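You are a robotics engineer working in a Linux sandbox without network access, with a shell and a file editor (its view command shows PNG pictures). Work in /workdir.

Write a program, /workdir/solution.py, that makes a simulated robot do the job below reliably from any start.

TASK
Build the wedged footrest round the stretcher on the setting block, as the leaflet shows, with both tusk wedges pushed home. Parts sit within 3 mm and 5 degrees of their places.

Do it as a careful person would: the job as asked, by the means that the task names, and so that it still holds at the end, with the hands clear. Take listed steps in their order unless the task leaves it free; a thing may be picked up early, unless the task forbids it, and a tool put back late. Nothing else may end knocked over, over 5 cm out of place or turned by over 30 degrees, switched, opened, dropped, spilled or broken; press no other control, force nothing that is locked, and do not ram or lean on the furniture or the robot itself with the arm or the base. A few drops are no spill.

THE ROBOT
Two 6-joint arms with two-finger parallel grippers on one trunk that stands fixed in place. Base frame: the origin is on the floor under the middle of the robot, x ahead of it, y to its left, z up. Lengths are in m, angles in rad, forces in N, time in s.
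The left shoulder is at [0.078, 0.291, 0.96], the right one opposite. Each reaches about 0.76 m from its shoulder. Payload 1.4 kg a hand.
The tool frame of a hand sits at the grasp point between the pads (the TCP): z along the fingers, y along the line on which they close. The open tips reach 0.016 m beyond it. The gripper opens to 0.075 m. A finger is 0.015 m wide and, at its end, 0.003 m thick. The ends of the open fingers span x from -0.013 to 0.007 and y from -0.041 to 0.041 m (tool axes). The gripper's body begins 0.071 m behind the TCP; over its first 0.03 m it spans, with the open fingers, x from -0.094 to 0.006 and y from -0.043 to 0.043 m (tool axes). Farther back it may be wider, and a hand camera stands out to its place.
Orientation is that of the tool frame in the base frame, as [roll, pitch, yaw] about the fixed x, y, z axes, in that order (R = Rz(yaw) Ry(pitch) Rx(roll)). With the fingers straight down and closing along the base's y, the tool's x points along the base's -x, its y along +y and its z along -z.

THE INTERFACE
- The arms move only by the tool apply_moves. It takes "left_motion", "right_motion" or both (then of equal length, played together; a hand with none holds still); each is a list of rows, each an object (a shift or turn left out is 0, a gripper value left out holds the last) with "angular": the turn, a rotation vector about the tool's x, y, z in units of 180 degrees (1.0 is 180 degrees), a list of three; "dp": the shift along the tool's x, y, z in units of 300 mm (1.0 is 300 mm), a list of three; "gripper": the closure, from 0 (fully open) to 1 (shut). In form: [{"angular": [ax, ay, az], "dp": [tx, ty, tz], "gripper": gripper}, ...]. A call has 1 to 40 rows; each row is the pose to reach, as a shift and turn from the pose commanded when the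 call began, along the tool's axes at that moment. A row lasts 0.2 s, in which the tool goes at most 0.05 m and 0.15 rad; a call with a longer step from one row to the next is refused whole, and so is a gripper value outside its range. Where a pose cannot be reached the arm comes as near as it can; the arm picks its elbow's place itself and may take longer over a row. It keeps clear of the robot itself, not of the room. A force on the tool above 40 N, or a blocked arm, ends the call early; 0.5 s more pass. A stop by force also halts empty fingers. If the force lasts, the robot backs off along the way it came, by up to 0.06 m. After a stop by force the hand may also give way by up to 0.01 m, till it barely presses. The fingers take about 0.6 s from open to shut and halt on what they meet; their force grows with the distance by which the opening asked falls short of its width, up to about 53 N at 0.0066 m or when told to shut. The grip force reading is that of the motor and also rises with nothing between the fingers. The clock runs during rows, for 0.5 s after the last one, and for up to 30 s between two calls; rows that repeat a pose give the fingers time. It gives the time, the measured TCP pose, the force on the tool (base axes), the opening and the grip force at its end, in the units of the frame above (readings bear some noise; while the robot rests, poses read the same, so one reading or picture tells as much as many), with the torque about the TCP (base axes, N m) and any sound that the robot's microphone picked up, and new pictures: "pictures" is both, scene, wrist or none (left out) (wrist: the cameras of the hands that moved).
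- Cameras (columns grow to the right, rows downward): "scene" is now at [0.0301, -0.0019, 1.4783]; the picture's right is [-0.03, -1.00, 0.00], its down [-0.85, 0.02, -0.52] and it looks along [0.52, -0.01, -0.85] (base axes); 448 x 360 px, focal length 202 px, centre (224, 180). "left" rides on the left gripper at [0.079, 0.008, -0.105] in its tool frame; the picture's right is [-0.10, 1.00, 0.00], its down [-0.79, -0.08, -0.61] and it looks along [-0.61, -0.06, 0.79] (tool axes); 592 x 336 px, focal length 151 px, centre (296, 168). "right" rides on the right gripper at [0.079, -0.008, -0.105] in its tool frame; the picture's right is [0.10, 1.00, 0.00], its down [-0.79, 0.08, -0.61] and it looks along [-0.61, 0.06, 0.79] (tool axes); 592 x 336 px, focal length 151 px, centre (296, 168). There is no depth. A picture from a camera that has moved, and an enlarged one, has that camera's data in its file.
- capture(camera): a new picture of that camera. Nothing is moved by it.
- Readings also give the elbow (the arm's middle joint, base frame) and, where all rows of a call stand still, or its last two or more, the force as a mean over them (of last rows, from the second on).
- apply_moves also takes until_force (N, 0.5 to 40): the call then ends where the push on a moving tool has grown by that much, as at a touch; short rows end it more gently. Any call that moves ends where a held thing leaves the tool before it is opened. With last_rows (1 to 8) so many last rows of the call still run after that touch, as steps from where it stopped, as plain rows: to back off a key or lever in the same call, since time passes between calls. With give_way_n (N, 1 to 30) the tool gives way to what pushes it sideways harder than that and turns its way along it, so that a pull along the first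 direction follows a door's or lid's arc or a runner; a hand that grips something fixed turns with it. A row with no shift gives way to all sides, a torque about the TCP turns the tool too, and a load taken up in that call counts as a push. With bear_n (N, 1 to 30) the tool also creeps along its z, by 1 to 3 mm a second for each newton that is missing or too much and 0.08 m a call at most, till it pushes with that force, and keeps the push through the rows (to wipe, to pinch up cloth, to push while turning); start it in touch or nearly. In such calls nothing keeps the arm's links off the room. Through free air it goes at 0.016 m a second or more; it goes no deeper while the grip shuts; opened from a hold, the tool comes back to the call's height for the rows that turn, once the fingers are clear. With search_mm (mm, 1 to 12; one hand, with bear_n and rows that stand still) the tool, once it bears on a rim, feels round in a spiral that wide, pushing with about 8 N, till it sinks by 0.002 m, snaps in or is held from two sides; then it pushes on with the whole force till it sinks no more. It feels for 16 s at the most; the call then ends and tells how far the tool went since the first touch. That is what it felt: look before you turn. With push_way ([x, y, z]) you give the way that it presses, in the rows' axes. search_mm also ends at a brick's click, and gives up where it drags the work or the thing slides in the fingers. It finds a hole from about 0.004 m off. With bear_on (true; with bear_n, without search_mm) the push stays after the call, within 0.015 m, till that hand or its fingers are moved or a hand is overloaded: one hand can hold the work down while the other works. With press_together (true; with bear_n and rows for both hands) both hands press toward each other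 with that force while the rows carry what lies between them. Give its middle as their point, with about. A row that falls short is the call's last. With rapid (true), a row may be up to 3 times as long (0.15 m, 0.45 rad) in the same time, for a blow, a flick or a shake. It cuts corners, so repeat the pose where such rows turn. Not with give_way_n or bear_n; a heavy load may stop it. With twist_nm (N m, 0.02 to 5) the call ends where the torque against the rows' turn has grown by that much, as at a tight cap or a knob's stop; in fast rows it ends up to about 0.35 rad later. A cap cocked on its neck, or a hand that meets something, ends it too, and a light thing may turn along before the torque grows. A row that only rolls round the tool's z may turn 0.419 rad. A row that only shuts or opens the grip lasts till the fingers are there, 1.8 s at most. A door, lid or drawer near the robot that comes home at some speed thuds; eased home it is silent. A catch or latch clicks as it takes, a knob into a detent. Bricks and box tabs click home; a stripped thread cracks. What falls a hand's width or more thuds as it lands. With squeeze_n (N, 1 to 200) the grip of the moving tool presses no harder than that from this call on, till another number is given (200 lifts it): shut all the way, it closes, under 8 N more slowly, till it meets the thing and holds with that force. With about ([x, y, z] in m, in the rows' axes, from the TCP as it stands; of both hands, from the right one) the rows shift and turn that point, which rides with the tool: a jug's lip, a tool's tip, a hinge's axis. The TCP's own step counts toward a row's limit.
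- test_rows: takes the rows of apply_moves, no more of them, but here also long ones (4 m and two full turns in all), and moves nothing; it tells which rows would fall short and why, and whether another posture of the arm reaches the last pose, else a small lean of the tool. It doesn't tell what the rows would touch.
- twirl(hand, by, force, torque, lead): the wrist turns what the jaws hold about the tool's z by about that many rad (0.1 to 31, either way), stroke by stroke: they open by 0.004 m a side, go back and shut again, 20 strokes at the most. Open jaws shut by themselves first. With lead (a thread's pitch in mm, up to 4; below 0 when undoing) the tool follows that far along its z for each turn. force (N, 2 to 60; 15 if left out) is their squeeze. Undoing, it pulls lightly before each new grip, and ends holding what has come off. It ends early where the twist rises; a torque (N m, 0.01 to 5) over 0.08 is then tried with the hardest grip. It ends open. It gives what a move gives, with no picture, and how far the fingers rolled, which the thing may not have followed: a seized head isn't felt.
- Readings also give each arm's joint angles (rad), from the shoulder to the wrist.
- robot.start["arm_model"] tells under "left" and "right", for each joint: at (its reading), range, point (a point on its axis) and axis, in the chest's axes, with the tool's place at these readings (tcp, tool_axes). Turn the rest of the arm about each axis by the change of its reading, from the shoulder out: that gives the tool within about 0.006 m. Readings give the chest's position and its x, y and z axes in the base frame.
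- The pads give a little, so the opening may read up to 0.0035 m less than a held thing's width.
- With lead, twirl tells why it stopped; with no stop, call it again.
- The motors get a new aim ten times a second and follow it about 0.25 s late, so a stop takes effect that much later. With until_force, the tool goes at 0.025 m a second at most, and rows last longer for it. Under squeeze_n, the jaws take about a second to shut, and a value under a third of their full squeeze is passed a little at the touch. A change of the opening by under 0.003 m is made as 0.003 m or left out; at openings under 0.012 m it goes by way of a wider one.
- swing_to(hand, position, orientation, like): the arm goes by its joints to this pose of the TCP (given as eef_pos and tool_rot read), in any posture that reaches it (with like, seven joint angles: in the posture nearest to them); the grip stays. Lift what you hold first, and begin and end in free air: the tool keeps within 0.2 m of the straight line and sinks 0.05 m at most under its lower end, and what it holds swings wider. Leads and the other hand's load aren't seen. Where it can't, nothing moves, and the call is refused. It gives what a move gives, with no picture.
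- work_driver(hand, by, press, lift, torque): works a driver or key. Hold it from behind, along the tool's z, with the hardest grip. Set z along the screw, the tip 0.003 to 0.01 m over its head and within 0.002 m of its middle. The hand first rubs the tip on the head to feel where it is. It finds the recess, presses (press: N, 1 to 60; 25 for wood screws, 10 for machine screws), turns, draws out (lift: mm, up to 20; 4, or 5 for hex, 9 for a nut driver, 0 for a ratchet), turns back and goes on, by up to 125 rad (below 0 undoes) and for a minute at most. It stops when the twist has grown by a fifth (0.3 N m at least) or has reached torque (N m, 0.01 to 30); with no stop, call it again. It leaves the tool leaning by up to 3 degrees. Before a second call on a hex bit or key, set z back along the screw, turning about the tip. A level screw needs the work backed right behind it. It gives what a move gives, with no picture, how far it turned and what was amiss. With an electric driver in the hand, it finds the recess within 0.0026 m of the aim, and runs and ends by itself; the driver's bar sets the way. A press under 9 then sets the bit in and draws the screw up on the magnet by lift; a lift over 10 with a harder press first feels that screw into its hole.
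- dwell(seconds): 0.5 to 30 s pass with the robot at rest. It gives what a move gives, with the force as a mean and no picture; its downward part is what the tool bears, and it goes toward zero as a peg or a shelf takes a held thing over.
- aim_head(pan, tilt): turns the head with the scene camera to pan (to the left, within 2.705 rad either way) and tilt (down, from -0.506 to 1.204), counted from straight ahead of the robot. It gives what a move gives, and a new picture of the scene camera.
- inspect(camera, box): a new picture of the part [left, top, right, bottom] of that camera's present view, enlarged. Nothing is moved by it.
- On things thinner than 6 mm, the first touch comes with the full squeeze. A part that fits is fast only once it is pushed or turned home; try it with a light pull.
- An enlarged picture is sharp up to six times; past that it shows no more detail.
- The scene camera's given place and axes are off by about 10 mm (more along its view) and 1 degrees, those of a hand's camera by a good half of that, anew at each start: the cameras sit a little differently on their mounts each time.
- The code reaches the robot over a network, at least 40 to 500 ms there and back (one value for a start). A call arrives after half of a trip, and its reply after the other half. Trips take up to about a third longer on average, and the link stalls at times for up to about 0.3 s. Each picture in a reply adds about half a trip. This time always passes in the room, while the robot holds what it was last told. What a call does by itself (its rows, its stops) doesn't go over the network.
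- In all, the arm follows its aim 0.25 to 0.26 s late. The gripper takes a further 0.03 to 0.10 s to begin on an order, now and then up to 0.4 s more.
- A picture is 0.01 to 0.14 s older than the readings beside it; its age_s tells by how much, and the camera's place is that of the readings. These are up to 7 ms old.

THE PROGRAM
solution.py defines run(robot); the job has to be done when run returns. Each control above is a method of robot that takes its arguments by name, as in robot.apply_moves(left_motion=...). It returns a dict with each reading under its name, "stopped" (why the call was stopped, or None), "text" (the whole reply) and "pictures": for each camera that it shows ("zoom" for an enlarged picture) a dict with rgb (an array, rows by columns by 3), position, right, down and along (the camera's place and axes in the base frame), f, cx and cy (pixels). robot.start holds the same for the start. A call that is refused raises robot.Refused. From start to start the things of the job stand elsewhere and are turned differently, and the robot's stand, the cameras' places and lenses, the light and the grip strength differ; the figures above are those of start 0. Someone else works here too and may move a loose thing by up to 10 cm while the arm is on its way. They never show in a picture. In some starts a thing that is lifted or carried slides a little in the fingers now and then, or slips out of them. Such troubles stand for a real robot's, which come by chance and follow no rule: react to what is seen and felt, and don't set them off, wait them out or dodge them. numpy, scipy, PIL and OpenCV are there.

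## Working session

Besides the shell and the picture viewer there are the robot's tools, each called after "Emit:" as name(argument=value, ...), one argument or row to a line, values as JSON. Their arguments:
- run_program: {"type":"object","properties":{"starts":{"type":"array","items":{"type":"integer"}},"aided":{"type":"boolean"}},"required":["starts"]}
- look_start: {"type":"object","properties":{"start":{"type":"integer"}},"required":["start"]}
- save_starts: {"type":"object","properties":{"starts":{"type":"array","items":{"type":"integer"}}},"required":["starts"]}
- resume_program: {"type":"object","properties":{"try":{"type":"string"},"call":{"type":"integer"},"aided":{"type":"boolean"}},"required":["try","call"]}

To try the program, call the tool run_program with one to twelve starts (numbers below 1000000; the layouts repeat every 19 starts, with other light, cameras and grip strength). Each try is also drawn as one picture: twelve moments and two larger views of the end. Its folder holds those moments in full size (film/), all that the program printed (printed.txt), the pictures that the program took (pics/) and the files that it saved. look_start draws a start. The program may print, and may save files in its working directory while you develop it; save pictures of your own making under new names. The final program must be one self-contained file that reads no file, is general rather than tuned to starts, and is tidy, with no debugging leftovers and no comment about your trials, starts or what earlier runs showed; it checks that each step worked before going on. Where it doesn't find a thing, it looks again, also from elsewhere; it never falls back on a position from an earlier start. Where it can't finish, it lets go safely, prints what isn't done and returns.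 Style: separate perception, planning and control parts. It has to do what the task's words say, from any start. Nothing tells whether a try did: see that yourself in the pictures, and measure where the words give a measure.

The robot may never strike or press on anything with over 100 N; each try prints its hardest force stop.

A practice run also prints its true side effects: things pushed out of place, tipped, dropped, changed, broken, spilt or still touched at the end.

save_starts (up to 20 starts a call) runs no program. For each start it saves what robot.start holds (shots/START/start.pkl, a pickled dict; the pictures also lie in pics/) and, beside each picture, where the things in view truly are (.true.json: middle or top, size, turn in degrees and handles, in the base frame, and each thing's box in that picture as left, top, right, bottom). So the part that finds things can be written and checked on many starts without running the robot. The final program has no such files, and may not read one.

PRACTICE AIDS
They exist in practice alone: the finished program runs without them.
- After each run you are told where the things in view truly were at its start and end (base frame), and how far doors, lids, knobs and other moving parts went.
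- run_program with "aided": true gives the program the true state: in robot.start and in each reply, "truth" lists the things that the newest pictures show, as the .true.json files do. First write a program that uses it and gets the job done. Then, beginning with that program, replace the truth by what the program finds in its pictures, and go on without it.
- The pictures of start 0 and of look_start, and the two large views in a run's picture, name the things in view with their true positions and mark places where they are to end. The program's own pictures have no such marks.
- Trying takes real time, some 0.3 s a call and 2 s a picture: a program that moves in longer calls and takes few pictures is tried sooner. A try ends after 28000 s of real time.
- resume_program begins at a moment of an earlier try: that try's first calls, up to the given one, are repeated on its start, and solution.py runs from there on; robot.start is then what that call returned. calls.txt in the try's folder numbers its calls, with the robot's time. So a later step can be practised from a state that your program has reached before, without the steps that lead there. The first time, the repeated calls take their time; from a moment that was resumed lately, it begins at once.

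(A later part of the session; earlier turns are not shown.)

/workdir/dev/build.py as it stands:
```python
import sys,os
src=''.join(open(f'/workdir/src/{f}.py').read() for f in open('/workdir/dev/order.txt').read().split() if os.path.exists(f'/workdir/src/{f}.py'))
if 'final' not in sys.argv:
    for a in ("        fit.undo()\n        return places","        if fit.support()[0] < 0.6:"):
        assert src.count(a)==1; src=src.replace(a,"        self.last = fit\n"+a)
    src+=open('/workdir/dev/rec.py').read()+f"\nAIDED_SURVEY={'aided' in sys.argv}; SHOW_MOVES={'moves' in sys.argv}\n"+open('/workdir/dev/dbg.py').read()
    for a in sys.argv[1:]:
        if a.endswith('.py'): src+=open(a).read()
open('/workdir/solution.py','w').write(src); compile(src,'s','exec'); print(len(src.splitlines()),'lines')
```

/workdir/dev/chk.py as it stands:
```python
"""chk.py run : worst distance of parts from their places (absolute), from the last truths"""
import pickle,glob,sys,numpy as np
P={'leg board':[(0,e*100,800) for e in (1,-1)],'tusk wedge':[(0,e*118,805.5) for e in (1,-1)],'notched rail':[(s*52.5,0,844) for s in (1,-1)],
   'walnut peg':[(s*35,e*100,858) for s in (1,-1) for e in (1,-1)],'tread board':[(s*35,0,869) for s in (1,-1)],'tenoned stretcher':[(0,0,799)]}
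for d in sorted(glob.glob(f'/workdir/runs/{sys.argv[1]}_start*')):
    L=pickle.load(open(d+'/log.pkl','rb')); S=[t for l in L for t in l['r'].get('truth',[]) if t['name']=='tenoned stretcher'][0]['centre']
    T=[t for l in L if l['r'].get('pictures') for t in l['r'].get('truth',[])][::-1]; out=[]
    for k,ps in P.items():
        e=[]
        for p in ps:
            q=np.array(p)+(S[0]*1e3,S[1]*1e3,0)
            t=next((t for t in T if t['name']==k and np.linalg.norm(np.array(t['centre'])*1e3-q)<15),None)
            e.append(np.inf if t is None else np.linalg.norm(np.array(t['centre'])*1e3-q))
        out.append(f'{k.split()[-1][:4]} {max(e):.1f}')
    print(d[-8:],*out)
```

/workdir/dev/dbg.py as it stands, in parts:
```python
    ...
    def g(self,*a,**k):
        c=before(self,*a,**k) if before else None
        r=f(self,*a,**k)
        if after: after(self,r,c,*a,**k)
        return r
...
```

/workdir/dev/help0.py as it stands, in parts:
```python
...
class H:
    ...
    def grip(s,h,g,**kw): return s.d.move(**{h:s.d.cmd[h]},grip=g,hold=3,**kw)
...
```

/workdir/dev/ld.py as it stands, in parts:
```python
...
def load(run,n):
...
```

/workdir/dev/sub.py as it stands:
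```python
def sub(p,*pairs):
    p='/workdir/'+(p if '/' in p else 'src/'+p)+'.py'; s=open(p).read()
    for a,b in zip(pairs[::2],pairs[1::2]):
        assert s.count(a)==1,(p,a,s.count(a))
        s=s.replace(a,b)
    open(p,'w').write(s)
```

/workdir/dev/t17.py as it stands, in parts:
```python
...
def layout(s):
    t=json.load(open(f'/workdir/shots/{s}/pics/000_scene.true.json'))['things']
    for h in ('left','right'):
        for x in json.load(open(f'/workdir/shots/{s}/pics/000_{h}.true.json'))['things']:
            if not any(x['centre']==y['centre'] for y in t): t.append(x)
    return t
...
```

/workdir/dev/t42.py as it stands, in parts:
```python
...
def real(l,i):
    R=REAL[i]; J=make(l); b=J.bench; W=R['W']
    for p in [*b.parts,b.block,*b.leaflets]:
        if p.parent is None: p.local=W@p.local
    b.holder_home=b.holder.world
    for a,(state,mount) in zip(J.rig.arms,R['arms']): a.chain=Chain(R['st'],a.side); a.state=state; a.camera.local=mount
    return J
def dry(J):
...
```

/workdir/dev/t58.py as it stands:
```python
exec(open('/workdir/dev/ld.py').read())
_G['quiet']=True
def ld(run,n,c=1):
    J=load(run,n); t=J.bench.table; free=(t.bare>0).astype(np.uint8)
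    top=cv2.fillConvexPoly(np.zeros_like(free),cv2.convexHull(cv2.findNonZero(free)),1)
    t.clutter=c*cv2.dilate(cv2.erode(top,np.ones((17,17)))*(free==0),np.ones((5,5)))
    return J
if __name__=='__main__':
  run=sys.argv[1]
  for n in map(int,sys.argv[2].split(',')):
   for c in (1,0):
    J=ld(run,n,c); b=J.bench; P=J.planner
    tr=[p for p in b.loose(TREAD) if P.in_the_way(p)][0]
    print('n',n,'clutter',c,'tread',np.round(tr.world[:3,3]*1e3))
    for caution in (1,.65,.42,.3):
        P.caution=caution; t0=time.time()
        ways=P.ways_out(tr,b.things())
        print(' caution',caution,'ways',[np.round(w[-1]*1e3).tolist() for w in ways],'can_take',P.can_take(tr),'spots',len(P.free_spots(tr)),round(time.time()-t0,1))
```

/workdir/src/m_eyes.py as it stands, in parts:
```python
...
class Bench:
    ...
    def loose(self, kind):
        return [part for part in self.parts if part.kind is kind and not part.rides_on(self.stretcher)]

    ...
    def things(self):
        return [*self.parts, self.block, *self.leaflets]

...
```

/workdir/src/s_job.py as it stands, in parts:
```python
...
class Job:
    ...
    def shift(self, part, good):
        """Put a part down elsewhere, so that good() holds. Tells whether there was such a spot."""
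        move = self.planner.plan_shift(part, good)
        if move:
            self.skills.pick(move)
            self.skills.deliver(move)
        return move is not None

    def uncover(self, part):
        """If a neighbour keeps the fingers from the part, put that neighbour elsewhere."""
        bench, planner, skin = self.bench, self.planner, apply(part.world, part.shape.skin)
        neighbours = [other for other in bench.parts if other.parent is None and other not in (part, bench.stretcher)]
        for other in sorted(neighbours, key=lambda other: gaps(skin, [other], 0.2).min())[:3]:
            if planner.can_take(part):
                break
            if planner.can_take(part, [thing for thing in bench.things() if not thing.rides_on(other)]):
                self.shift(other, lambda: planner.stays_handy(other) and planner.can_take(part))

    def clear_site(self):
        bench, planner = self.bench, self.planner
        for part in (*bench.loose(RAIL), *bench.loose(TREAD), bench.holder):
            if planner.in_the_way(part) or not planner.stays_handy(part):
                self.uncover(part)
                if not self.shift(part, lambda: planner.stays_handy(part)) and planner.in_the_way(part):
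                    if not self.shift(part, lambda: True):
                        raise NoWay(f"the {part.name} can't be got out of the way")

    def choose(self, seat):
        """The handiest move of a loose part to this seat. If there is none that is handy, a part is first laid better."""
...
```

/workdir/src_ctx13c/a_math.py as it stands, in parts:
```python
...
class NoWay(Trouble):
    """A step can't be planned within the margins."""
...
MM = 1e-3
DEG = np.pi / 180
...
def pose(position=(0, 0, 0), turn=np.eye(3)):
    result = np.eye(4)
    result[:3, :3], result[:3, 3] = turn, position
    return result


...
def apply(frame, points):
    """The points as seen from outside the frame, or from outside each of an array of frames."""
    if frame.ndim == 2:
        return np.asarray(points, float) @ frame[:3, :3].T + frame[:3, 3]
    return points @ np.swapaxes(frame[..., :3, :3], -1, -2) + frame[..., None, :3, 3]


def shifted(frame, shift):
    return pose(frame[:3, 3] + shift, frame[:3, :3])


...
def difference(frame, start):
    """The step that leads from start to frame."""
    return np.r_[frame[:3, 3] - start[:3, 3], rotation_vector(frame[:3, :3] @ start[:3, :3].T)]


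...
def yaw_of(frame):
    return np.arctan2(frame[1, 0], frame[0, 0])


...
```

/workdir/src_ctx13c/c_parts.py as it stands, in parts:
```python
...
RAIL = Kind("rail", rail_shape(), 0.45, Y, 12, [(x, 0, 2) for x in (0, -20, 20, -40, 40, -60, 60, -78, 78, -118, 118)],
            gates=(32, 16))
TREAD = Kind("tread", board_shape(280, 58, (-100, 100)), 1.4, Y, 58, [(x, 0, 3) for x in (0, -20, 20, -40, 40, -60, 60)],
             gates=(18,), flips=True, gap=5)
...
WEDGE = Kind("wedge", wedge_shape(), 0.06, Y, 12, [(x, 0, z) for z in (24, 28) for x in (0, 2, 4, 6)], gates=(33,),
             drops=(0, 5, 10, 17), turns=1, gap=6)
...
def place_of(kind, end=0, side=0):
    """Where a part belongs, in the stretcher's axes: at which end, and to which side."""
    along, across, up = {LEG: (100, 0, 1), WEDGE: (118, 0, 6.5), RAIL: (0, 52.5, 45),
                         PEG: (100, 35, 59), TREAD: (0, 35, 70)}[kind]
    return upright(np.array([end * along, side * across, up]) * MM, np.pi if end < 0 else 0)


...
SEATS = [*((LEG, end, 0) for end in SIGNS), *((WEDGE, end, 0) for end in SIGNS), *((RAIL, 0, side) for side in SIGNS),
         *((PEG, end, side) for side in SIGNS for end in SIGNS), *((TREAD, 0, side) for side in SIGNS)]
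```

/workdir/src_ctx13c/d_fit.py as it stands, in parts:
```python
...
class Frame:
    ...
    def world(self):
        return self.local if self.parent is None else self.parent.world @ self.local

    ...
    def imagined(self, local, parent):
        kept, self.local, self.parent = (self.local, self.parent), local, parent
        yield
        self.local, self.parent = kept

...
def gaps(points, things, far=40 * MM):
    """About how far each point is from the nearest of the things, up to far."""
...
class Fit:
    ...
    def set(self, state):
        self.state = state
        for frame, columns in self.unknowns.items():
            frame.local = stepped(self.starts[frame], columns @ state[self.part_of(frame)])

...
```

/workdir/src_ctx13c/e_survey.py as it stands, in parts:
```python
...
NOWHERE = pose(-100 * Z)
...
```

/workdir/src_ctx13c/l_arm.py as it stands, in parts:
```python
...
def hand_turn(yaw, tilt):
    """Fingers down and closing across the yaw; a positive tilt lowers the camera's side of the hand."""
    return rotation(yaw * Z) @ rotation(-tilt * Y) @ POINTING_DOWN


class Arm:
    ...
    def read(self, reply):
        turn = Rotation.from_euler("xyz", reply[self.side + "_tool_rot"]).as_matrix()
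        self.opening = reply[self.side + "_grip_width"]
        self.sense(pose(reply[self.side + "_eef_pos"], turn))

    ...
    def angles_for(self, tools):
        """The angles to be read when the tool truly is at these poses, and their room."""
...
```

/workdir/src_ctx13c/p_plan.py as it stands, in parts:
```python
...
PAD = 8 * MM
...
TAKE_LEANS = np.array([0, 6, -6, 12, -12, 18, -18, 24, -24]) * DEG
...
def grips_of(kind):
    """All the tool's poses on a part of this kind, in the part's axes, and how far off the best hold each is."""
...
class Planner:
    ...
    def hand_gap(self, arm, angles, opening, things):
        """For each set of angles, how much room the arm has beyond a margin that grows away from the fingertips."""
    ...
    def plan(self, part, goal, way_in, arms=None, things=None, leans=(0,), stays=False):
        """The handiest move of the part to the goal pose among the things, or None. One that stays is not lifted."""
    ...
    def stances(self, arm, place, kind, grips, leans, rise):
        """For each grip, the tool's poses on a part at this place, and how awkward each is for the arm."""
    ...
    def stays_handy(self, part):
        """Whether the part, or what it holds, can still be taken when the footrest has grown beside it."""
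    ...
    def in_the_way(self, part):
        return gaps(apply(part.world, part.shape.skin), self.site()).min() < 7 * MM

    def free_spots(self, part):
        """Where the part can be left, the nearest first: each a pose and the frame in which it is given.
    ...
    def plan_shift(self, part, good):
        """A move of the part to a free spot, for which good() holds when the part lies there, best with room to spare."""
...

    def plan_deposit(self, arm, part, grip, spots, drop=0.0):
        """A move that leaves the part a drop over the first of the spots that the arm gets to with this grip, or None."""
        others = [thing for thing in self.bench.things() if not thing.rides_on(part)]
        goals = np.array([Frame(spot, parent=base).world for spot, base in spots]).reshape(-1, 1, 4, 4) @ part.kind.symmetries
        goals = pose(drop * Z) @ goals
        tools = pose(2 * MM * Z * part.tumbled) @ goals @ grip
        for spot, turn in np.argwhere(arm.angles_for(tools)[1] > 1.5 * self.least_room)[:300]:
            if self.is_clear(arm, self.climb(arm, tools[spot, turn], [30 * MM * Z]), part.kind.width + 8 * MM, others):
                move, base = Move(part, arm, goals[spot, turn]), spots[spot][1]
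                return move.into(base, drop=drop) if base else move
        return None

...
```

```bash
cd /workdir && cat > dev/t59.py <<'EOF'
exec(open('/workdir/dev/t58.py').read().split("if __name__")[0])
run=sys.argv[1]; n=int(sys.argv[2])
for c in (1,0):
    J=ld(run,n,c); b=J.bench; P=J.planner
    tr=[p for p in b.loose(TREAD) if P.in_the_way(p)][0]
    for caution in (1,.65,.3):
        P.caution=caution; t0=time.time()
        m=P.plan(tr,tr.world,[30*MM*Z],leans=TAKE_LEANS)
        t=tr.world@m.take
        print('clutter',c,'caution',caution,m.arm.side,'take',np.round(t[:3,3]*1e3),'z',np.round(t[:3,2],2),'x',np.round(t[:3,0],2),'grip',np.round(m.grip[:3,3]*1e3),'lean',np.round(np.linalg.norm(difference(m.take,m.grip)[3:])/DEG),np.round(m.way_out[-1]*1e3),round(m.cost,2))
        sp=P.free_spots(tr)
        if caution==1: print([ (np.round(s[0][:2,3]*1e3).astype(int).tolist(),round(yaw_of(s[0])/DEG)) for s in sp[:600:12]])
        for good in (lambda:P.stays_handy(tr),lambda:True):
            t0=time.time(); m=P.plan_shift(tr,good); print('   shift',m and (m.arm.side,np.round(m.goal[:3,3]*1e3),round(yaw_of(m.goal)/DEG),round(m.cost,2)),round(time.time()-t0,1))
EOF
python3 dev/t59.py 042_start197 71
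```

```text
clutter 1 caution 1 left take [559. 126. 760.] z [ 0.34  0.03 -0.94] x [-0.94 -0.08 -0.34] grip [37.  0. 11.] lean 0.0 [-6. 75. 34.] 1.56
[([697, 198], -25), ([697, 223], -40), ([722, 223], -40), ([747, 248], 35), ([722, 298], 35), ([672, 298], -70), ([747, 298], 35), ([672, 323], 80), ([747, 298], -40), ([697, 323], -70), ([722, 348], 50), ([722, 323], -70), ([772, 273], 80), ([772, 323], -55), ([822, 248], 80), ([797, 323], -85), ([672, 248], 5), ([722, 148], -10), ([672, 223], -40), ([722, 173], -25), ([672, 298], -10), ([647, 248], -70), ([697, 223], 65), ([672, 248], -70), ([697, 298], 35), ([672, 348], 20), ([647, 298], 80), ([697, 323], 35), ([747, 248], 50), ([697, 298], -55), ([722, 248], 80), ([747, 248], 65), ([722, 298], -55), ([747, 298], 50), ([722, 398], 5), ([747, 298], 65), ([772, 273], -55), ([697, 423], -10), ([772, 273], -70), ([772, 323], -55), ([822, 248], 80), ([797, 323], -85)]
   shift None 24.5
   shift None 17.4
clutter 1 caution 0.65 left take [559. 126. 760.] z [ 0.34  0.03 -0.94] x [-0.94 -0.08 -0.34] grip [37.  0. 11.] lean 0.0 [-6. 75. 34.] 1.56
   shift None 26.3
   shift None 17.7
clutter 1 caution 0.3 left take [559. 126. 760.] z [ 0.34  0.03 -0.94] x [-0.94 -0.08 -0.34] grip [37.  0. 11.] lean 0.0 [-6. 75. 34.] 1.56
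   shift None 26.3
   shift None 17.6
clutter 0 caution 1 left take [559. 126. 760.] z [ 0.34  0.03 -0.94] x [-0.94 -0.08 -0.34] grip [37.  0. 11.] lean 0.0 [-6. 75. 34.] 1.56
[([697, 198], -25), ([697, 223], -40), ([722, 223], -40), ([747, 248], 35), ([722, 298], 35), ([672, 298], -70), ([747, 298], 35), ([672, 323], 80), ([747, 298], -40), ([697, 323], -70), ([722, 348], 50), ([722, 323], -70), ([772, 273], 80), ([772, 323], -55), ([822, 248], 80), ([797, 323], -85), ([672, 248], 5), ([722, 148], -10), ([672, 223], -40), ([722, 173], -25), ([672, 298], -10), ([647, 248], -70), ([697, 223], 65), ([672, 248], -70), ([697, 298], 35), ([672, 348], 20), ([647, 298], 80), ([697, 323], 35), ([747, 248], 50), ([697, 298], -55), ([722, 248], 80), ([747, 248], 65), ([722, 298], -55), ([747, 298], 50), ([722, 398], 5), ([747, 298], 65), ([772, 273], -55), ([697, 423], -10), ([772, 273], -70), ([772, 323], -55), ([822, 248], 80), ([797, 323], -85)]
   shift None 24.7
   shift None 18.0
clutter 0 caution 0.65 left take [559. 126. 760.] z [ 0.34  0.03 -0.94] x [-0.94 -0.08 -0.34] grip [37.  0. 11.] lean 0.0 [-6. 75. 34.] 1.56
   shift None 25.5
   shift None 17.7
clutter 0 caution 0.3 left take [559. 126. 760.] z [ 0.34  0.03 -0.94] x [-0.94 -0.08 -0.34] grip [37.  0. 11.] lean 0.0 [-6. 75. 34.] 1.56
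   shift None 26.9
   shift None 18.1
```

```bash
cd /workdir && cp -r src dev/src_ctx14a && cat > /tmp/e1.py <<'EOF'
exec(open('dev/sub.py').read())
sub('s_job','''    def uncover(self, part):
        """If a neighbour keeps the fingers from the part, put that neighbour elsewhere."""
        bench, planner, skin = self.bench, self.planner, apply(part.world, part.shape.skin)
        neighbours = [other for other in bench.parts if other.parent is None and other not in (part, bench.stretcher)]
        for other in sorted(neighbours, key=lambda other: gaps(skin, [other], 0.2).min())[:3]:
''','''    def neighbours(self, part):
        bench, skin = self.bench, apply(part.world, part.shape.skin)
        others = [other for other in bench.parts if other.parent is None and other not in (part, bench.stretcher)]
        return sorted(others, key=lambda other: gaps(skin, [other], 0.2).min())[:3]

    def uncover(self, part):
        """If a neighbour keeps the fingers from the part, put that neighbour elsewhere."""
        bench, planner = self.bench, self.planner
        for other in self.neighbours(part):
''',
'''    def clear_site(self):
        bench, planner = self.bench, self.planner
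        for part in (*bench.loose(RAIL), *bench.loose(TREAD), bench.holder):
            if planner.in_the_way(part) or not planner.stays_handy(part):
                self.uncover(part)
                if not self.shift(part, lambda: planner.stays_handy(part)) and planner.in_the_way(part):
                    if not self.shift(part, lambda: True):
                        raise NoWay(f"the {part.name} can't be got out of the way")
''','''    def make_room(self, part, good):
        """Put a neighbour elsewhere, so that the part can then be shifted. Tells whether there was such a neighbour."""
        planner = self.planner
        for other in self.neighbours(part):
            with other.imagined(NOWHERE, None):
                move = planner.plan_shift(part, good)
            if move and self.shift(other, lambda: planner.leaves_room(other, move, good)):
                return True
        return False

    def clear_site(self):
        bench, planner = self.bench, self.planner
        for part in (*bench.loose(RAIL), *bench.loose(TREAD), bench.holder):
            handy = functools.partial(planner.stays_handy, part)
            if planner.in_the_way(part):
                if not any(self.shift(part, good) or (self.make_room(part, good) and self.shift(part, good))
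                           for good in (handy, lambda: True)):
                    self.uncover(part)
                    raise NoWay(f"the {part.name} can't be got out of the way")
            elif not handy():
                self.uncover(part)
                self.shift(part, handy)
''')
sub('p_plan','''    def plan_deposit(self''','''    def leaves_room(self, other, move, good):
        """Whether the other part lets the shift be made, and both can be taken after it."""
        part = move.part
        with part.imagined(move.goal, None):
            apart = gaps(apply(part.world, part.shape.skin), [other]).min() > 20 * MM
            if not (apart and good() and self.stays_handy(other)):
                return False
        return self.plan(part, move.goal, [30 * MM * Z]) is not None

    def plan_deposit(self''')
EOF
python3 /tmp/e1.py && python3 dev/build.py && cat > dev/t60.py <<'EOF'
"""dry plan from first state of runs (with clutter), printing shifts"""
exec(open('/workdir/dev/t58.py').read().split("if __name__")[0])
exec('def dry'+open('/workdir/dev/t42.py').read().split('def dry')[1].split("if __name__")[0])
for run in sys.argv[1:]:
    run,_,n=run.partition(':')
    J=ld(run,int(n) if n else pickle.load(open(f'/workdir/runs/{run}/states.pkl','rb'))[0]['n']); t0=time.time()
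    print(run,dry(J),round(time.time()-t0),'s',flush=True)
EOF
ls runs/*_start{64,83,102,121,140,159,197}/states.pkl 2>/dev/null; timeout 550 python3 dev/t60.py 042_start197 042_start197:71 037_start159 035_start140
```

```text
2770 lines
runs/022_start83/states.pkl
runs/025_start102/states.pkl
runs/027_start121/states.pkl
runs/029_start121/states.pkl
runs/035_start140/states.pkl
runs/037_start159/states.pkl
runs/042_start197/states.pkl
[0] >> shift tread 
[0] >> shift leg 
   SHIFT leg left lean 0 [ 0.  0. 30.] [-100.  -75. -120.]
[0] >> shift tread 
   SHIFT tread left lean 0 [27. 86. 34.] [ 50. 125. -15.]
042_start197 lL10 lR20 wR40 wL0 rR50 rR20 pR30 pL20 pR10 pL30 tL40 tL30 11 s
[0] >> shift tread 
[0] >> shift peg holder 
[0] >> shift leg 
   SHIFT leg left lean 0 [ 0.  0. 30.] [-100.  150.   -0.]
[0] >> shift tread 
   SHIFT tread left lean 0 [-6. 75. 34.] [ 25. 150.   0.]
042_start197 lL10 lR20 wR40 wL0 rR50 rR20 pR30 pL20 pR10 pL30 tL40 tL30 38 s
[0] >> shift tread 
[0] >> shift leg 
   SHIFT leg left lean 0 [ 0.  0. 30.] [-100.  -75. -120.]
[0] >> shift tread 
   SHIFT tread left lean 0 [26. 86. 34.] [ 50. 125. -15.]
037_start159 lL10 lR20 wR40 wL0 rR50 rR20 pR20 pL20 pR10 pL30 tL40 tL30 9 s
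[0] >> shift tread 
[0] >> shift leg 
   SHIFT leg left lean 0 [ 0.  0. 30.] [-100.  -75. -120.]
[0] >> shift tread 
   SHIFT tread left lean 0 [27. 86. 34.] [ 50. 125. -15.]
035_start140 lL10 lR20 wR40 wL0 rR50 rR20 pR30 pL20 pR10 pL30 tL40 tL30 12 s
```

```bash
cd /workdir && (timeout 560 python3 dev/t42.py 0,1,2,3,4,5,6,7,8 0 3 > /tmp/a.txt 2>&1 &  timeout 560 python3 dev/t42.py 9,10,11,12,13,14,15,16,17,18 0 3 > /tmp/b.txt 2>&1; wait); cat /tmp/a.txt /tmp/b.txt | grep -E "^layout" | awk '{print $2,$4,($0 ~ /FAIL|<</ ? $0 : "ok"),$NF}' | paste -sd' ' | fold -w 200; python3 dev/chk.py 042
```

```text
0 0 ok 3s 0 1 layout 0 real 1 lL30 lR30 wR-30 wL-10 <<c0.42>> rL50/L6 rR30 pR40 pL40 pR20 pL30 tL50/L4 tL30 75s 75s 0 2 ok 18s 1 0 ok 4s 1 1 ok 4s 1 2 ok 4s 2 0 ok 5s 2 1 ok 5s 2 2 ok 5s 3 0 ok 27s 3 
1 layout 3 real 1 lL50 lR20 FAIL there is no way to bring a wedge to its place 97s 97s 3 2 layout 3 real 2 lL50 lR20 <<c0.3>> wR-0 wL50 FAIL there is no way to bring a rail to its place 211s 211s 4 0 
ok 4s 4 1 ok 4s 4 2 ok 4s 5 0 ok 4s 5 1 ok 4s 5 2 ok 4s 6 0 ok 4s 6 1 ok 4s 6 2 ok 4s 7 0 ok 14s 7 1 ok 12s 7 2 ok 11s 8 0 ok 3s 8 1 ok 3s 8 2 ok 3s 9 0 ok 4s 9 1 ok 6s 9 2 ok 6s 10 0 ok 4s 10 1 ok 4s
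 10 2 ok 4s 11 0 ok 3s 11 1 ok 3s 11 2 ok 3s 12 0 ok 5s 12 1 ok 39s 12 2 ok 9s 13 0 ok 4s 13 1 ok 4s 13 2 ok 4s 14 0 ok 9s 14 1 layout 14 real 1 lL30 lR20 wR40 wL-20 <<c0.42>> rR50/L9 rR30 pR30 pL40 p
R20 pL30 tL50/L6 tL40 103s 103s 14 2 ok 41s 15 0 ok 3s 15 1 ok 3s 15 2 ok 3s 16 0 ok 20s 16 1 ok 15s 16 2 ok 18s 17 0 ok 3s 17 1 ok 3s 17 2 ok 3s 18 0 ok 4s 18 1 ok 3s 18 2 ok 3s
start186 boar 1.4 wedg 1.5 rail 1.8 peg 1.4 boar 1.0 stre 1.4
start190 boar 1.4 wedg 1.5 rail 1.1 peg 1.4 boar 1.4 stre 1.0
start191 boar 1.4 wedg 1.5 rail 1.5 peg 1.4 boar 1.0 stre 1.0
start193 boar 1.4 wedg 1.5 rail 1.1 peg 1.4 boar 1.4 stre 1.0
start197 boar inf wedg inf rail inf peg inf boar inf stre 0.0
start202 boar 1.0 wedg 1.5 rail 1.1 peg 1.0 boar 2.0 stre 1.0
start204 boar 1.4 wedg 1.5 rail 1.1 peg 1.4 boar 1.0 stre 1.0
start207 boar 1.0 wedg 1.1 rail 1.8 peg 2.0 boar 2.0 stre 1.0
```

```bash
cd /workdir && sed -n 1,11p dev/t17.py; python3 - <<'EOF'
import pickle,numpy as np
R=pickle.load(open('/workdir/dev/real.pkl','rb'))
print(len(R))
for i,r in enumerate(R): print(i,np.round(r['W'][:3,3]*1e3),round(np.degrees(np.arctan2(r['W'][1,0],r['W'][0,0])),1),[np.round(a[0][:12]*1e3).astype(int).tolist() for a in r['arms']][:1] if i<3 else '')
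EOF
grep -E "^(layout 3|   SHIFT)" /tmp/a.txt | sed -n 1,40p; ls runs | grep -E "start(3|22|41|60|79|98|117|136|155|174|193)$"
```

```text
import json,pickle,time,sys
exec(open('/workdir/solution.py').read())
def layout(s):
    t=json.load(open(f'/workdir/shots/{s}/pics/000_scene.true.json'))['things']
    for h in ('left','right'):
        for x in json.load(open(f'/workdir/shots/{s}/pics/000_{h}.true.json'))['things']:
            if not any(x['centre']==y['centre'] for y in t): t.append(x)
    return t
class Fake:
    def __init__(s,st): s.start=st; s.log=[0]
class FakeTable(TableMap):
30
0 [ 9. -3.  0.] -0.1 [[-4, 4, 2, 19, -8, -19, 16, -2, -1, 4, -15, 1]]
1 [-7. -4.  0.] -0.8 [[-12, 1, -10, 16, 11, -2, -1, -3, -1, 0, -10, 1]]
2 [-2.  5.  0.] 0.2 [[-4, 1, 9, 37, -17, 38, 9, 3, -3, 6, -21, 1]]
3 [ 2. -2.  0.] -0.7 
4 [15. -7.  0.] 1.2 
5 [ 3. 12.  0.] 0.0 
6 [-6. 10.  0.] -0.9 
7 [18. -3.  0.] -0.2 
8 [-9.  3.  0.] 1.2 
9 [ 3. -0.  0.] -1.2 
10 [-1. -2.  0.] -0.5 
11 [4. 3. 0.] -0.5 
12 [-2. -4.  0.] -0.5 
13 [-6.  9.  0.] 0.6 
14 [ 0. -0.  0.] -0.0 
15 [-2. -1.  0.] -0.6 
16 [-4. 15.  0.] -1.0 
17 [ 3. -9.  0.] 0.5 
18 [-4. 10.  0.] -0.6 
19 [2. 7. 0.] -1.0 
20 [-6. -6.  0.] 0.7 
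21 [ 8. -7.  0.] -0.4 
22 [-6. -2.  0.] 0.4 
23 [-2.  6.  0.] -0.2 
24 [11. -3.  0.] 1.1 
25 [-4. 18.  0.] -0.7 
26 [ -9. -12.   0.] 0.0 
27 [19.  3.  0.] 0.4 
28 [-2.  3.  0.] 0.7 
29 [2. 2. 0.] 0.3 
   SHIFT rail right lean 0 [ 0.  0. 30.] [-50.   0. -45.]
   SHIFT rail right lean 0 [ 0.  0. 30.] [-75.  25. -45.]
   SHIFT wedge right lean 0 [ 0.  0. 40.] [ 19.8 222.1   0. ]
   SHIFT wedge right lean 0 [ 0.  0. 40.] [ 22.6 221.8   0. ]
   SHIFT peg holder left lean 0 [ 0.  0. 30.] [ -6.   0. -12.]
   SHIFT peg holder left lean 0 [ 0.  0. 30.] [ -6.   0. -12.]
   SHIFT peg holder left lean 0 [ 0.  0. 30.] [ -6.   0. -12.]
   SHIFT rail right lean 12 [ 0.  0. 30.] [   0. -300.  -60.]
   SHIFT wedge right lean 0 [ 0.  0. 40.] [  29.9 -215.3  180. ]
layout 3 real 0 lL50 lR20 wR-0 wL50 rR-20/L6 rR30 pR30 pR40 pR10 pR20 tR40/L2 tL50 27s
   SHIFT rail right lean 18 [ 0.  0. 30.] [ -50. -300.  -75.]
layout 3 real 1 lL50 lR20 FAIL there is no way to bring a wedge to its place 97s
   SHIFT rail right lean 18 [ 0.  0. 30.] [   0. -300.  -75.]
   SHIFT wedge right lean 0 [ 0.  0. 40.] [  31.  -215.2  180. ]
layout 3 real 2 lL50 lR20 <<c0.3>> wR-0 wL50 FAIL there is no way to bring a rail to its place 211s
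   SHIFT peg holder left lean 0 [ 0.  0. 30.] [0. 0. 4.]
   SHIFT peg holder left lean 0 [ 0.  0. 30.] [0. 0. 4.]
   SHIFT peg holder left lean 0 [ 0.  0. 30.] [0. 0. 4.]
   SHIFT peg holder left lean 0 [ 0.  0. 30.] [-6.  0. 20.]
   SHIFT peg holder left lean 0 [ 0.  0. 30.] [-6.  0. 20.]
   SHIFT peg holder left lean 0 [ 0.  0. 30.] [-6.  0. 20.]
   SHIFT leg left lean 0 [ 0.  0. 30.] [-100.  -75.   60.]
   SHIFT tread left lean 0 [27. 86. 34.] [ 50. 125. -15.]
   SHIFT leg left lean 0 [ 0.  0. 30.] [-50. 200.  15.]
   SHIFT tread left lean 0 [-5. 75. 34.] [-50. 150.  15.]
   SHIFT leg left lean 0 [ 0.  0. 30.] [-100.  -75.   60.]
   SHIFT tread left lean 0 [27. 86. 34.] [ 50. 125. -15.]
014_start22
017_start60
020_start79
022_start79
023_start98
024_start60
024_start79
027_start117
029_start117
031_start136
033_start136
034_start136
034_start155
039_start174
042_start193
```

```bash
cd /workdir && grep -E ">>|Trouble|found" runs/042_start193/dbg.txt | grep -vE "stand|deliver" | head -40; ls runs/042_start193/map*; cat runs/039_start174/printed.txt
```

```text
[33] found s(557,-157,-90) p(413,-91,-81) l(571,-389,100) r(396,-444,59) t(505,244,6) l(573,22,86) r(616,-164,101) t(486,107,175)
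[33] >> shift rail 
[87] >> thread_leg left 
[128] >> thread_leg right 
[146] >> close_legs 
[201] >> sink right   
[201] >> peck right  33  
[222] >> drive right   
[238] >> shift wedge 
[263] >> sink right   
[263] >> peck right  13  
[303] >> sink left   
[303] >> peck left  33  
[320] >> drive left   
[361] >> shift rail 
[424] >> sink right   
[424] >> peck right  32  
[447] >> peck right  16  
[508] >> sink right   
[508] >> peck right  32  
[522] >> peck right  16  
[528] >> recentre right
[555] >> sink right   
[555] >> peck right  22  
[597] >> sink right   
[597] >> peck right  22  
[639] >> sink right   
[639] >> peck right  22  
[692] >> sink right   
[692] >> peck right  22  
[732] >> sink right   
[732] >> peck right  18  
[780] >> sink left   
[780] >> peck left  18  
[799] >> recentre left
[810] >> retire left
[813] >> retire right
runs/042_start193/map_0016.jpg
The footrest is built.
```

View /workdir/runs/042_start193/map_0016.jpg

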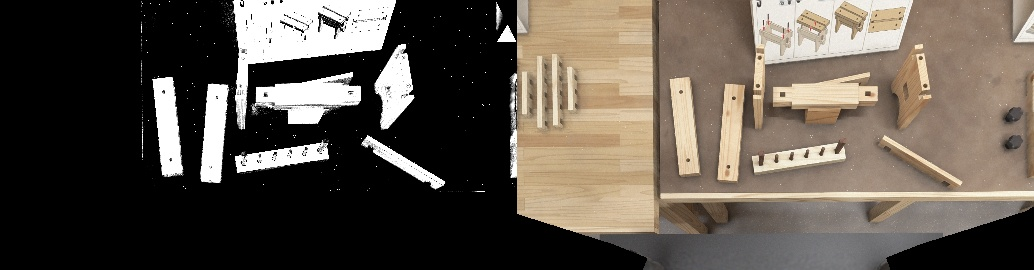

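```bash
cd /workdir && for r in $(ls runs | grep -E "start(3|22|41|60|79|98|117|136|155|174|193)$"); do echo -n "$r "; grep -m1 -o "found s([^)]*)" runs/$r/dbg.txt 2>/dev/null | tr '\n' ' '; grep -c Trouble runs/$r/printed.txt | tr '\n' ' '; tail -1 runs/$r/printed.txt | cut -c1-60; done; cat > /tmp/q.py <<'EOF'
exec(open('/workdir/dev/t42.py').read().split("if __name__=='__main__'")[0])
for i in range(6):
    J=real(3,i); w=J.bench.stretcher.world; print(i,np.round(w[:3,3]*1e3),round(yaw_of(w)/DEG,1),[np.round(a.chain.base[:3,3]*1e3).tolist() for a in J.rig.arms])
EOF
python3 /tmp/q.py; grep -n "def angles_for" -A28 src/l_arm.py; sed -n 1,200p src/k_kin.py
```

```text
014_start22 0 017_start60 0 020_start79 0 022_start79 0 023_start98 found s(548,-157,-91) 0 024_start60 found s(545,-158,-91) 0 024_start79 0   ret = um.true_divide(
027_start117 found s(550,-153,-91) 0 029_start117 found s(550,-152,-91) 0 031_start136 found s(551,-145,-89) 0 033_start136 0     [ 0.1 -0.3  0.1] [-0.1 -0.1 -0.2] [ 0.  -0.1 -0.2] [ 0. 
034_start136 found s(551,-145,-88) 0 034_start155 found s(557,-164,-90) 0 039_start174 0 The footrest is built.
042_start193 found s(557,-157,-90) 0 0 [ 559. -154.  799.] -90.1 [[60.0, 300.0, 960.0], [60.0, -300.0, 960.0]]
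1 [ 542. -162.  799.] -90.8 [[60.0, 300.0, 960.0], [60.0, -300.0, 960.0]]
2 [ 550. -144.  799.] -89.8 [[60.0, 300.0, 960.0], [60.0, -300.0, 960.0]]
3 [ 551. -158.  799.] -90.7 [[60.0, 300.0, 960.0], [60.0, -300.0, 960.0]]
4 [ 569. -145.  799.] -88.8 [[60.0, 300.0, 960.0], [60.0, -300.0, 960.0]]
5 [ 554. -138.  799.] -90.0 [[60.0, 300.0, 960.0], [60.0, -300.0, 960.0]]
93:    def angles_for(self, tools):
94-        """The angles to be read when the tool truly is at these poses, and their room."""
95-        foot, tool = self.errors(self.state)
96-        true_angles, room = self.chain.solve(inverse(foot) @ tools @ inverse(tool))
97-        angles = true_angles - self.state[:6]
98-        for _ in range(2):
99-            angles = true_angles - self.state[:6] - self.sag(angles)
100-        return angles, np.minimum(self.chain.room(angles), np.where(room < 0, room, 1))
101-
102-    def expect(self, slack):
103-        """Put the hand where the state says; returns its spread and how that ties in with the state."""
104-        self.hand.local, self.rest = self.frames(self.angles)[6], np.zeros(6)
105-        gain = np.array([difference(self.frames(self.angles, self.state + 1e-4 * way)[6], self.hand.local)
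106-                         for way in np.eye(len(self.state))]).T / 1e-4
107-        play = slack * spread(0.7, 0.16, about=-0.08 * self.hand.local[:3, 2])
108-        columns = np.linalg.cholesky(gain @ self.covariance @ gain.T + play @ play.T)
109-        return columns, np.linalg.solve(columns, gain @ self.covariance).T
110-
111-    def learn(self, fit, ties):
112-        """Take over what a fit found out about the hand's place."""
113-        part, seen = fit.part_of(self.hand), self.hand.local
114-        if ties is not None:
115-            self.state = self.state + ties @ fit.state[part]
116-            self.covariance = self.covariance - ties @ (np.eye(6) - fit.covariance[part, part]) @ ties.T
117-            self.covariance += np.diag((0.015 * self.STATE_SPREAD) ** 2)
118-        self.rest, self.rest_place = difference(seen, self.frames(self.angles)[6]), seen[:3, 3]
119-
120-    def aim(self, tool, force=np.zeros(3)):
121-        """The command that brings the tool truly to this pose, while what it holds pushes with the force."""


# ======================================================================================
# Control: the arms' kinematics
# ======================================================================================

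def axis_turns(axis, angles):
    """Turns about the x, y or z axis (0, 1, 2), as 4 by 4 poses, for an array of angles."""
    angles = np.asarray(angles, float)
    first, second = (axis + 1) % 3, (axis + 2) % 3
    result = np.tile(np.eye(4), angles.shape + (1, 1))
    result[..., first, first] = result[..., second, second] = np.cos(angles)
    result[..., second, first], result[..., first, second] = np.sin(angles), -np.sin(angles)
    return result


class Chain:
    """One arm: it swings about the vertical, bends three times in that plane, then leans and rolls the hand."""

    AXES = (2, 1, 1, 1, 0, 2)
    READINGS = [0, 1, 3, 4, 5, 6]

    def __init__(self, start, side):
        model = start["arm_model"][side]
        points, axes = (np.array(model[key])[self.READINGS] for key in ("point", "axis"))
        tool = pose(model["tcp"], squared(np.array(model["tool_axes"]).T))
        wrist = points[5] + axes[5] * ((points[4] - points[5]) @ axes[5])
        foot = np.r_[points[0, :2], points[1, 2]]
        chest = pose(start["chest position"], squared(np.array(start["chest axes"]).T))
        self.base = chest @ pose(foot)
        lengths = np.linalg.norm(np.diff([foot, *points[1:4], wrist], axis=0), axis=1)
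        self.links = [pose(lengths[0] * X), *(pose(length * Z) for length in lengths[1:]), np.eye(4),
                      pose(-apply(inverse(tool), wrist))]
        self.lengths = lengths
        self.ranges = np.tile([-np.inf, np.inf], (6, 1))
        self.start_tool = chest @ tool
        angles, _ = self.solve(self.start_tool)
        own_axes = self.joint_axes(angles)[1] @ chest[:3, :3]
        self.signs = np.sign((own_axes * axes).sum(axis=1))
        self.zeros = angles - self.signs * np.array(model["at"])[self.READINGS]
        self.ranges = np.sort(self.zeros[:, None] + self.signs[:, None] * np.array(model["range"])[self.READINGS])

    def frames(self, angles):
        """The frames at the six joints and of the tool, for one set of angles or an array of them."""
        angles, frame, result = np.asarray(angles, float), self.base, []
        for joint, (axis, link) in enumerate(zip(self.AXES, self.links)):
            result.append(frame @ axis_turns(axis, angles[..., joint]))
            frame = result[-1] @ link
        return np.stack(result + [frame], axis=-3)

    def tool(self, angles):
        return self.frames(angles)[..., 6, :, :]

    def joint_axes(self, angles):
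        frames = self.frames(angles)
        axes = np.stack([frames[..., joint, :3, axis] for joint, axis in enumerate(self.AXES)], axis=-2)
        return frames[..., :6, :3, 3], axes, frames[..., 6, :, :]

    def jacobian(self, angles):
        points, axes, tool = self.joint_axes(angles)
        return np.vstack([np.cross(axes, tool[:3, 3] - points).T, axes.T])

    def room(self, angles):
        """How far (rad) the angles are from the nearest limit or from a straight elbow."""
        limits = np.minimum(angles - self.ranges[:, 0], self.ranges[:, 1] - angles).min(axis=-1)
        return np.minimum(limits, angles[..., 2] / 2)

    def solve(self, tools):
        """The angles for these tool poses, and their room; below 0 is out of reach."""
        hand = inverse(self.base) @ tools @ inverse(self.links[5])
        wrist, along = hand[..., :3, 3], hand[..., :3, 2]
        offset, upper, fore, last = self.lengths
        swing = np.arctan2(wrist[..., 1], wrist[..., 0])
        outward = along[..., 0] * np.cos(swing) + along[..., 1] * np.sin(swing)
        sideways = along[..., 1] * np.cos(swing) - along[..., 0] * np.sin(swing)
        pitch = np.arctan2(outward, along[..., 2]) % (2 * np.pi)
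        out = np.hypot(wrist[..., 0], wrist[..., 1]) - offset - last * np.sin(pitch)
        up = wrist[..., 2] - last * np.cos(pitch)
        cosine = (out ** 2 + up ** 2 - upper ** 2 - fore ** 2) / (2 * upper * fore)
        elbow = np.arccos(np.clip(cosine, -1, 0.997))
        shoulder = np.arctan2(out, up) - np.arctan2(fore * np.sin(elbow), upper + fore * np.cos(elbow))
        lean = -np.arcsin(np.clip(sideways, -1, 1))
        rest = np.swapaxes(axis_turns(2, swing) @ axis_turns(1, pitch) @ axis_turns(0, lean), -1, -2) @ hand
        roll = np.arctan2(rest[..., 1, 0], rest[..., 0, 0])
        angles = np.stack([swing, shoulder, elbow, pitch - shoulder - elbow, lean, roll], axis=-1)
        return angles, np.where(cosine > 1, 1 - cosine, self.room(angles))
```

```bash
cd /workdir && cat > /tmp/q.py <<'EOF'
exec(open('/workdir/dev/t42.py').read().split("if __name__=='__main__'")[0])
def put(m): print('   SHIFT',m.part.name,m.arm.side); m.part.local,m.part.parent=m.place,m.base
for i in (0,1,2):
    J=real(3,i); b=J.bench; P=J.planner
    J.clear_site()
    for seat in [SEATS[1],SEATS[0]]:
        m=J.choose(seat); m.part.parent,m.part.local=b.stretcher,m.place
    print('real',i,'holder',np.round(b.holder.world[:3,3]*1e3),round(yaw_of(b.holder.world)/DEG))
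    for seat in SEATS[2:4]:
        goal=b.stretcher.world@place_of(*seat); grips,off=grips_of(WEDGE); things=b.things()
        tl=np.round(np.arctan2(-grips[:,2,0],-grips[:,2,2])/DEG)
        def ok(arm,place,opening,things,rise):
            tools,costs=P.stances(arm,place,WEDGE,grips,(0,),rise); tools,costs=tools[:,0],costs[:,0]
            f=np.isfinite(costs); g=np.full(len(f),-1.); 
            if f.any(): g[f]=P.hand_gap(arm,arm.angles_for(tools[f])[0],opening,things)
            flip=np.round(grips[:,1,1]).astype(int)
            return {int(s):(sorted(set(tl[(flip==s)&f].astype(int).tolist())),sorted(set(tl[(flip==s)&(g>0)].astype(int).tolist()))) for s in (1,-1)}
        for arm in J.rig.arms:
            print('  seat',seat[1],np.round(goal[:2,3]*1e3),arm.side,[{s:(v[0][:1]+v[0][-1:],v[1]) for s,v in ok(arm,shifted(goal,d*Z),18*MM,things,45*MM).items()} for d in (0,0.017)])
    for w in b.loose(WEDGE):
        for arm in J.rig.arms:
            print('  wedge',np.round(w.world[:2,3]*1e3),round(yaw_of(w.world)/DEG),arm.side,{s:(v[0][:1]+v[0][-1:],v[1]) for s,v in ok(arm,w.world,24*MM,things,30*MM).items()})
EOF
python3 /tmp/q.py
```

```text
[0] >> shift rail 
   SHIFT rail right lean 12 [ 0.  0. 30.] [   0. -300.  -60.]
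real 0 holder [416. -88. 749.] -82
  seat 1 [ 559. -272.] left [{1: ([], []), -1: ([], [])}, {1: ([], []), -1: ([], [])}]
  seat 1 [ 559. -272.] right [{1: ([-40, 30], [-40, -30, -20, -10, 0]), -1: ([-20, 50], [40])}, {1: ([-30, 20], [-30, -20, -10, 0, 10]), -1: ([-10, 40], [40])}]
  seat -1 [560. -36.] left [{1: ([], []), -1: ([50, 70], [50, 60, 70])}, {1: ([], []), -1: ([50, 70], [50, 60, 70])}]
  seat -1 [560. -36.] right [{1: ([30, 70], []), -1: ([-50, -30], [])}, {1: ([40, 70], []), -1: ([-50, -30], [])}]
  wedge [401.  20.] -82 left {1: ([-10, 70], [-10, 0, 10, 20, 30, 40, 50, 60]), -1: ([], [])}
  wedge [401.  20.] -82 right {1: ([], []), -1: ([-10, 70], [-10, 0, 10, 20, 30, 40, 50])}
  wedge [ 431. -201.] -82 left {1: ([40, 70], [40, 50]), -1: ([], [])}
  wedge [ 431. -201.] -82 right {1: ([-70, 30], [0, 10, 20, 30]), -1: ([-60, 60], [-50, -40, -30, -20, -10, 0, 10, 20, 30])}
[0] >> shift rail 
   SHIFT rail right lean 18 [ 0.  0. 30.] [ -50. -300.  -75.]
real 1 holder [399. -94. 749.] -83
  seat 1 [ 540. -280.] left [{1: ([], []), -1: ([], [])}, {1: ([], []), -1: ([], [])}]
  seat 1 [ 540. -280.] right [{1: ([], []), -1: ([], [])}, {1: ([], []), -1: ([], [])}]
  seat -1 [544. -44.] left [{1: ([], []), -1: ([50, 70], [50, 60, 70])}, {1: ([], []), -1: ([50, 70], [50, 60, 70])}]
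  seat -1 [544. -44.] right [{1: ([50, 70], []), -1: ([-60, -30], [])}, {1: ([50, 70], []), -1: ([-60, -30], [])}]
  wedge [385.  14.] -83 left {1: ([-10, 70], [-10, 0, 10, 20, 30, 40, 50, 60]), -1: ([], [])}
  wedge [385.  14.] -83 right {1: ([-50, -30], [-40, -30]), -1: ([0, 70], [0, 10, 20, 30, 40, 50])}
  wedge [ 413. -208.] -83 left {1: ([40, 70], [40, 50]), -1: ([], [])}
  wedge [ 413. -208.] -83 right {1: ([-70, 40], [0, 10, 20, 30, 40]), -1: ([-50, 60], [-50, -40, -30, -20, -10, 0, 10, 20, 30])}
[0] >> shift rail 
   SHIFT rail right lean 18 [ 0.  0. 30.] [   0. -300.  -75.]
real 2 holder [406. -78. 749.] -82
  seat 1 [ 550. -262.] left [{1: ([], []), -1: ([], [])}, {1: ([], []), -1: ([], [])}]
  seat 1 [ 550. -262.] right [{1: ([], []), -1: ([], [])}, {1: ([], []), -1: ([], [])}]
  seat -1 [550. -26.] left [{1: ([], []), -1: ([40, 70], [40, 50, 60, 70])}, {1: ([], []), -1: ([50, 70], [50, 60, 70])}]
  seat -1 [550. -26.] right [{1: ([50, 70], []), -1: ([-60, -30], [])}, {1: ([50, 70], []), -1: ([-60, -30], [])}]
  wedge [390.  30.] -82 left {1: ([-10, 70], [-10, 0, 10, 20, 30, 40, 50, 60]), -1: ([], [])}
  wedge [390.  30.] -82 right {1: ([-40, -40], [-40]), -1: ([0, 70], [0, 10, 20, 30, 40, 50])}
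  wedge [ 422. -191.] -82 left {1: ([40, 70], [40, 50]), -1: ([], [])}
  wedge [ 422. -191.] -82 right {1: ([-70, 40], [0, 10, 20, 30, 40]), -1: ([-50, 60], [-50, -40, -30, -20, -10, 0, 10, 20, 30])}
```

```bash
cd /workdir && cat > /tmp/q.py <<'EOF'
exec(open('/workdir/dev/t42.py').read().split("if __name__=='__main__'")[0])
for i in (0,1,2):
    J=real(3,i); b=J.bench; P=J.planner; arm=J.rig.arms[1]
    print('real',i,'state',np.round(arm.state*1e3).astype(int)); print(np.round(arm.chain.ranges.T,2), np.round(arm.chain.lengths,3), arm.chain.links[5][:3,3])
    goal=b.stretcher.world@place_of(*SEATS[2])
    for flip in (0,np.pi):
        for tilt in (-40,-20,0,20,40):
            t=goal@pose((0,0,24*MM),hand_turn(flip,tilt*DEG))@pose(-PAD*Z)
            a,r=arm.angles_for(t); a2,r2=arm.angles_for(shifted(t,45*MM*Z)); print('  ',round(flip),tilt,np.round(a,2),round(float(r),3),round(float(r2),3))
for l in range(19):
    t=[x for x in layout(l) if x['name']=='stretcher'][0]; print(l,np.round(np.array(t['centre'][:2])*1e3),t['yaw'],end='; ')
EOF
python3 /tmp/q.py
```

```text
real 0 state [ -9  -3  14  32 -11 -77  19  -1   0   1 -11   2  -1  -1  -4  -1   0]
[[-2.58 -1.54 -0.21 -1.3  -1.54 -2.06]
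 [ 3.02  2.06  2.81  1.78  1.54  2.06]] [0.02  0.264 0.252 0.074] [0.0441 0.     0.1664]
   0 -40 [-0.23  1.18  0.6   1.52 -0.67  1.34] 0.258 0.125
   0 -20 [-0.14  1.01  0.74  1.4  -0.34  1.49] 0.372 0.226
   0 0 [-0.03  0.94  0.78  1.38  0.01  1.61] 0.39 0.23
   0 20 [0.1  0.96 0.72 1.46 0.36 1.75] 0.31 0.15
   0 40 [0.22 1.1  0.53 1.65 0.69 1.93] 0.123 -0.095
   3 -40 [ 0.36  1.36  0.24  1.77  0.67 -1.05] -0.025 -0.175
   3 -20 [ 0.28  1.09  0.61  1.5   0.35 -1.21] 0.278 0.115
   3 0 [ 0.16  0.95  0.75  1.39  0.01 -1.34] 0.377 0.225
   3 20 [ 0.03  0.92  0.8   1.37 -0.34 -1.46] 0.402 0.248
   3 40 [-0.09  0.98  0.76  1.44 -0.69 -1.62] 0.334 0.176
real 1 state [ -9   7  -1 -51  19 -11 -24  -4   1   1 -18   1   0  -1  -2   1   1]
[[-2.58 -1.54 -0.21 -1.3  -1.54 -2.06]
 [ 3.02  2.06  2.81  1.78  1.54  2.06]] [0.02  0.264 0.252 0.074] [ 0.044  -0.      0.1663]
   0 -40 [-0.23  1.38  0.21  1.79 -0.7   1.29] -0.014 -0.167
   0 -20 [-0.14  1.16  0.47  1.61 -0.36  1.43] 0.165 -0.029
   0 0 [-0.03  1.08  0.52  1.59 -0.02  1.55] 0.185 -0.023
   0 20 [0.09 1.12 0.43 1.68 0.33 1.68] 0.096 -0.169
   0 40 [0.2  1.33 0.08 1.96 0.66 1.85] -0.182 -0.265
   3 -40 [ 0.33  1.45  0.08  1.93  0.63 -1.13] -0.157 -0.24
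   3 -20 [ 0.25  1.33  0.14  1.82  0.32 -1.29] -0.041 -0.156
   3 0 [ 0.14  1.11  0.46  1.62 -0.02 -1.41] 0.16 -0.083
   3 20 [ 0.02  1.06  0.54  1.58 -0.37 -1.53] 0.197 -0.01
   3 40 [-0.1   1.13  0.47  1.66 -0.72 -1.68] 0.113 -0.102
real 2 state [ 12   5  -5 -41  23 -15 -12   5   2  -1 -11   1   0  -1   3   4   0]
[[-2.58 -1.54 -0.21 -1.3  -1.54 -2.06]
 [ 3.02  2.06  2.81  1.78  1.54  2.06]] [0.02  0.264 0.252 0.074] [ 0.044  -0.0001  0.1663]
   0 -40 [-0.23  1.32  0.32  1.72 -0.7   1.3 ] 0.061 -0.135
   0 -20 [-0.15  1.13  0.54  1.57 -0.37  1.44] 0.21 0.033
   0 0 [-0.04  1.05  0.58  1.55 -0.02  1.56] 0.226 0.034
   0 20 [0.09 1.09 0.49 1.64 0.33 1.69] 0.138 -0.093
   0 40 [0.2  1.33 0.08 1.95 0.66 1.86] -0.17 -0.253
   3 -40 [ 0.33  1.45  0.08  1.93  0.62 -1.12] -0.152 -0.235
   3 -20 [ 0.25  1.3   0.19  1.79  0.31 -1.28] -0.01 -0.151
   3 0 [ 0.14  1.1   0.49  1.6  -0.03 -1.41] 0.177 -0.049
   3 20 [ 0.02  1.05  0.56  1.56 -0.38 -1.53] 0.213 0.013
   3 40 [-0.1   1.12  0.5   1.65 -0.73 -1.68] 0.129 -0.074Traceback (most recent call last):
  File "/tmp/q.py", line 11, in <module>
    t=[x for x in layout(l) if x['name']=='stretcher'][0]; print(l,np.round(np.array(t['centre'][:2])*1e3),t['yaw'],end='; ')
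      ~~~~~~~~~~~~~~~~~~~~~~~~~~~~~~~~~~~~~~~~~~~~~~~~^^^
IndexError: list index out of range
```

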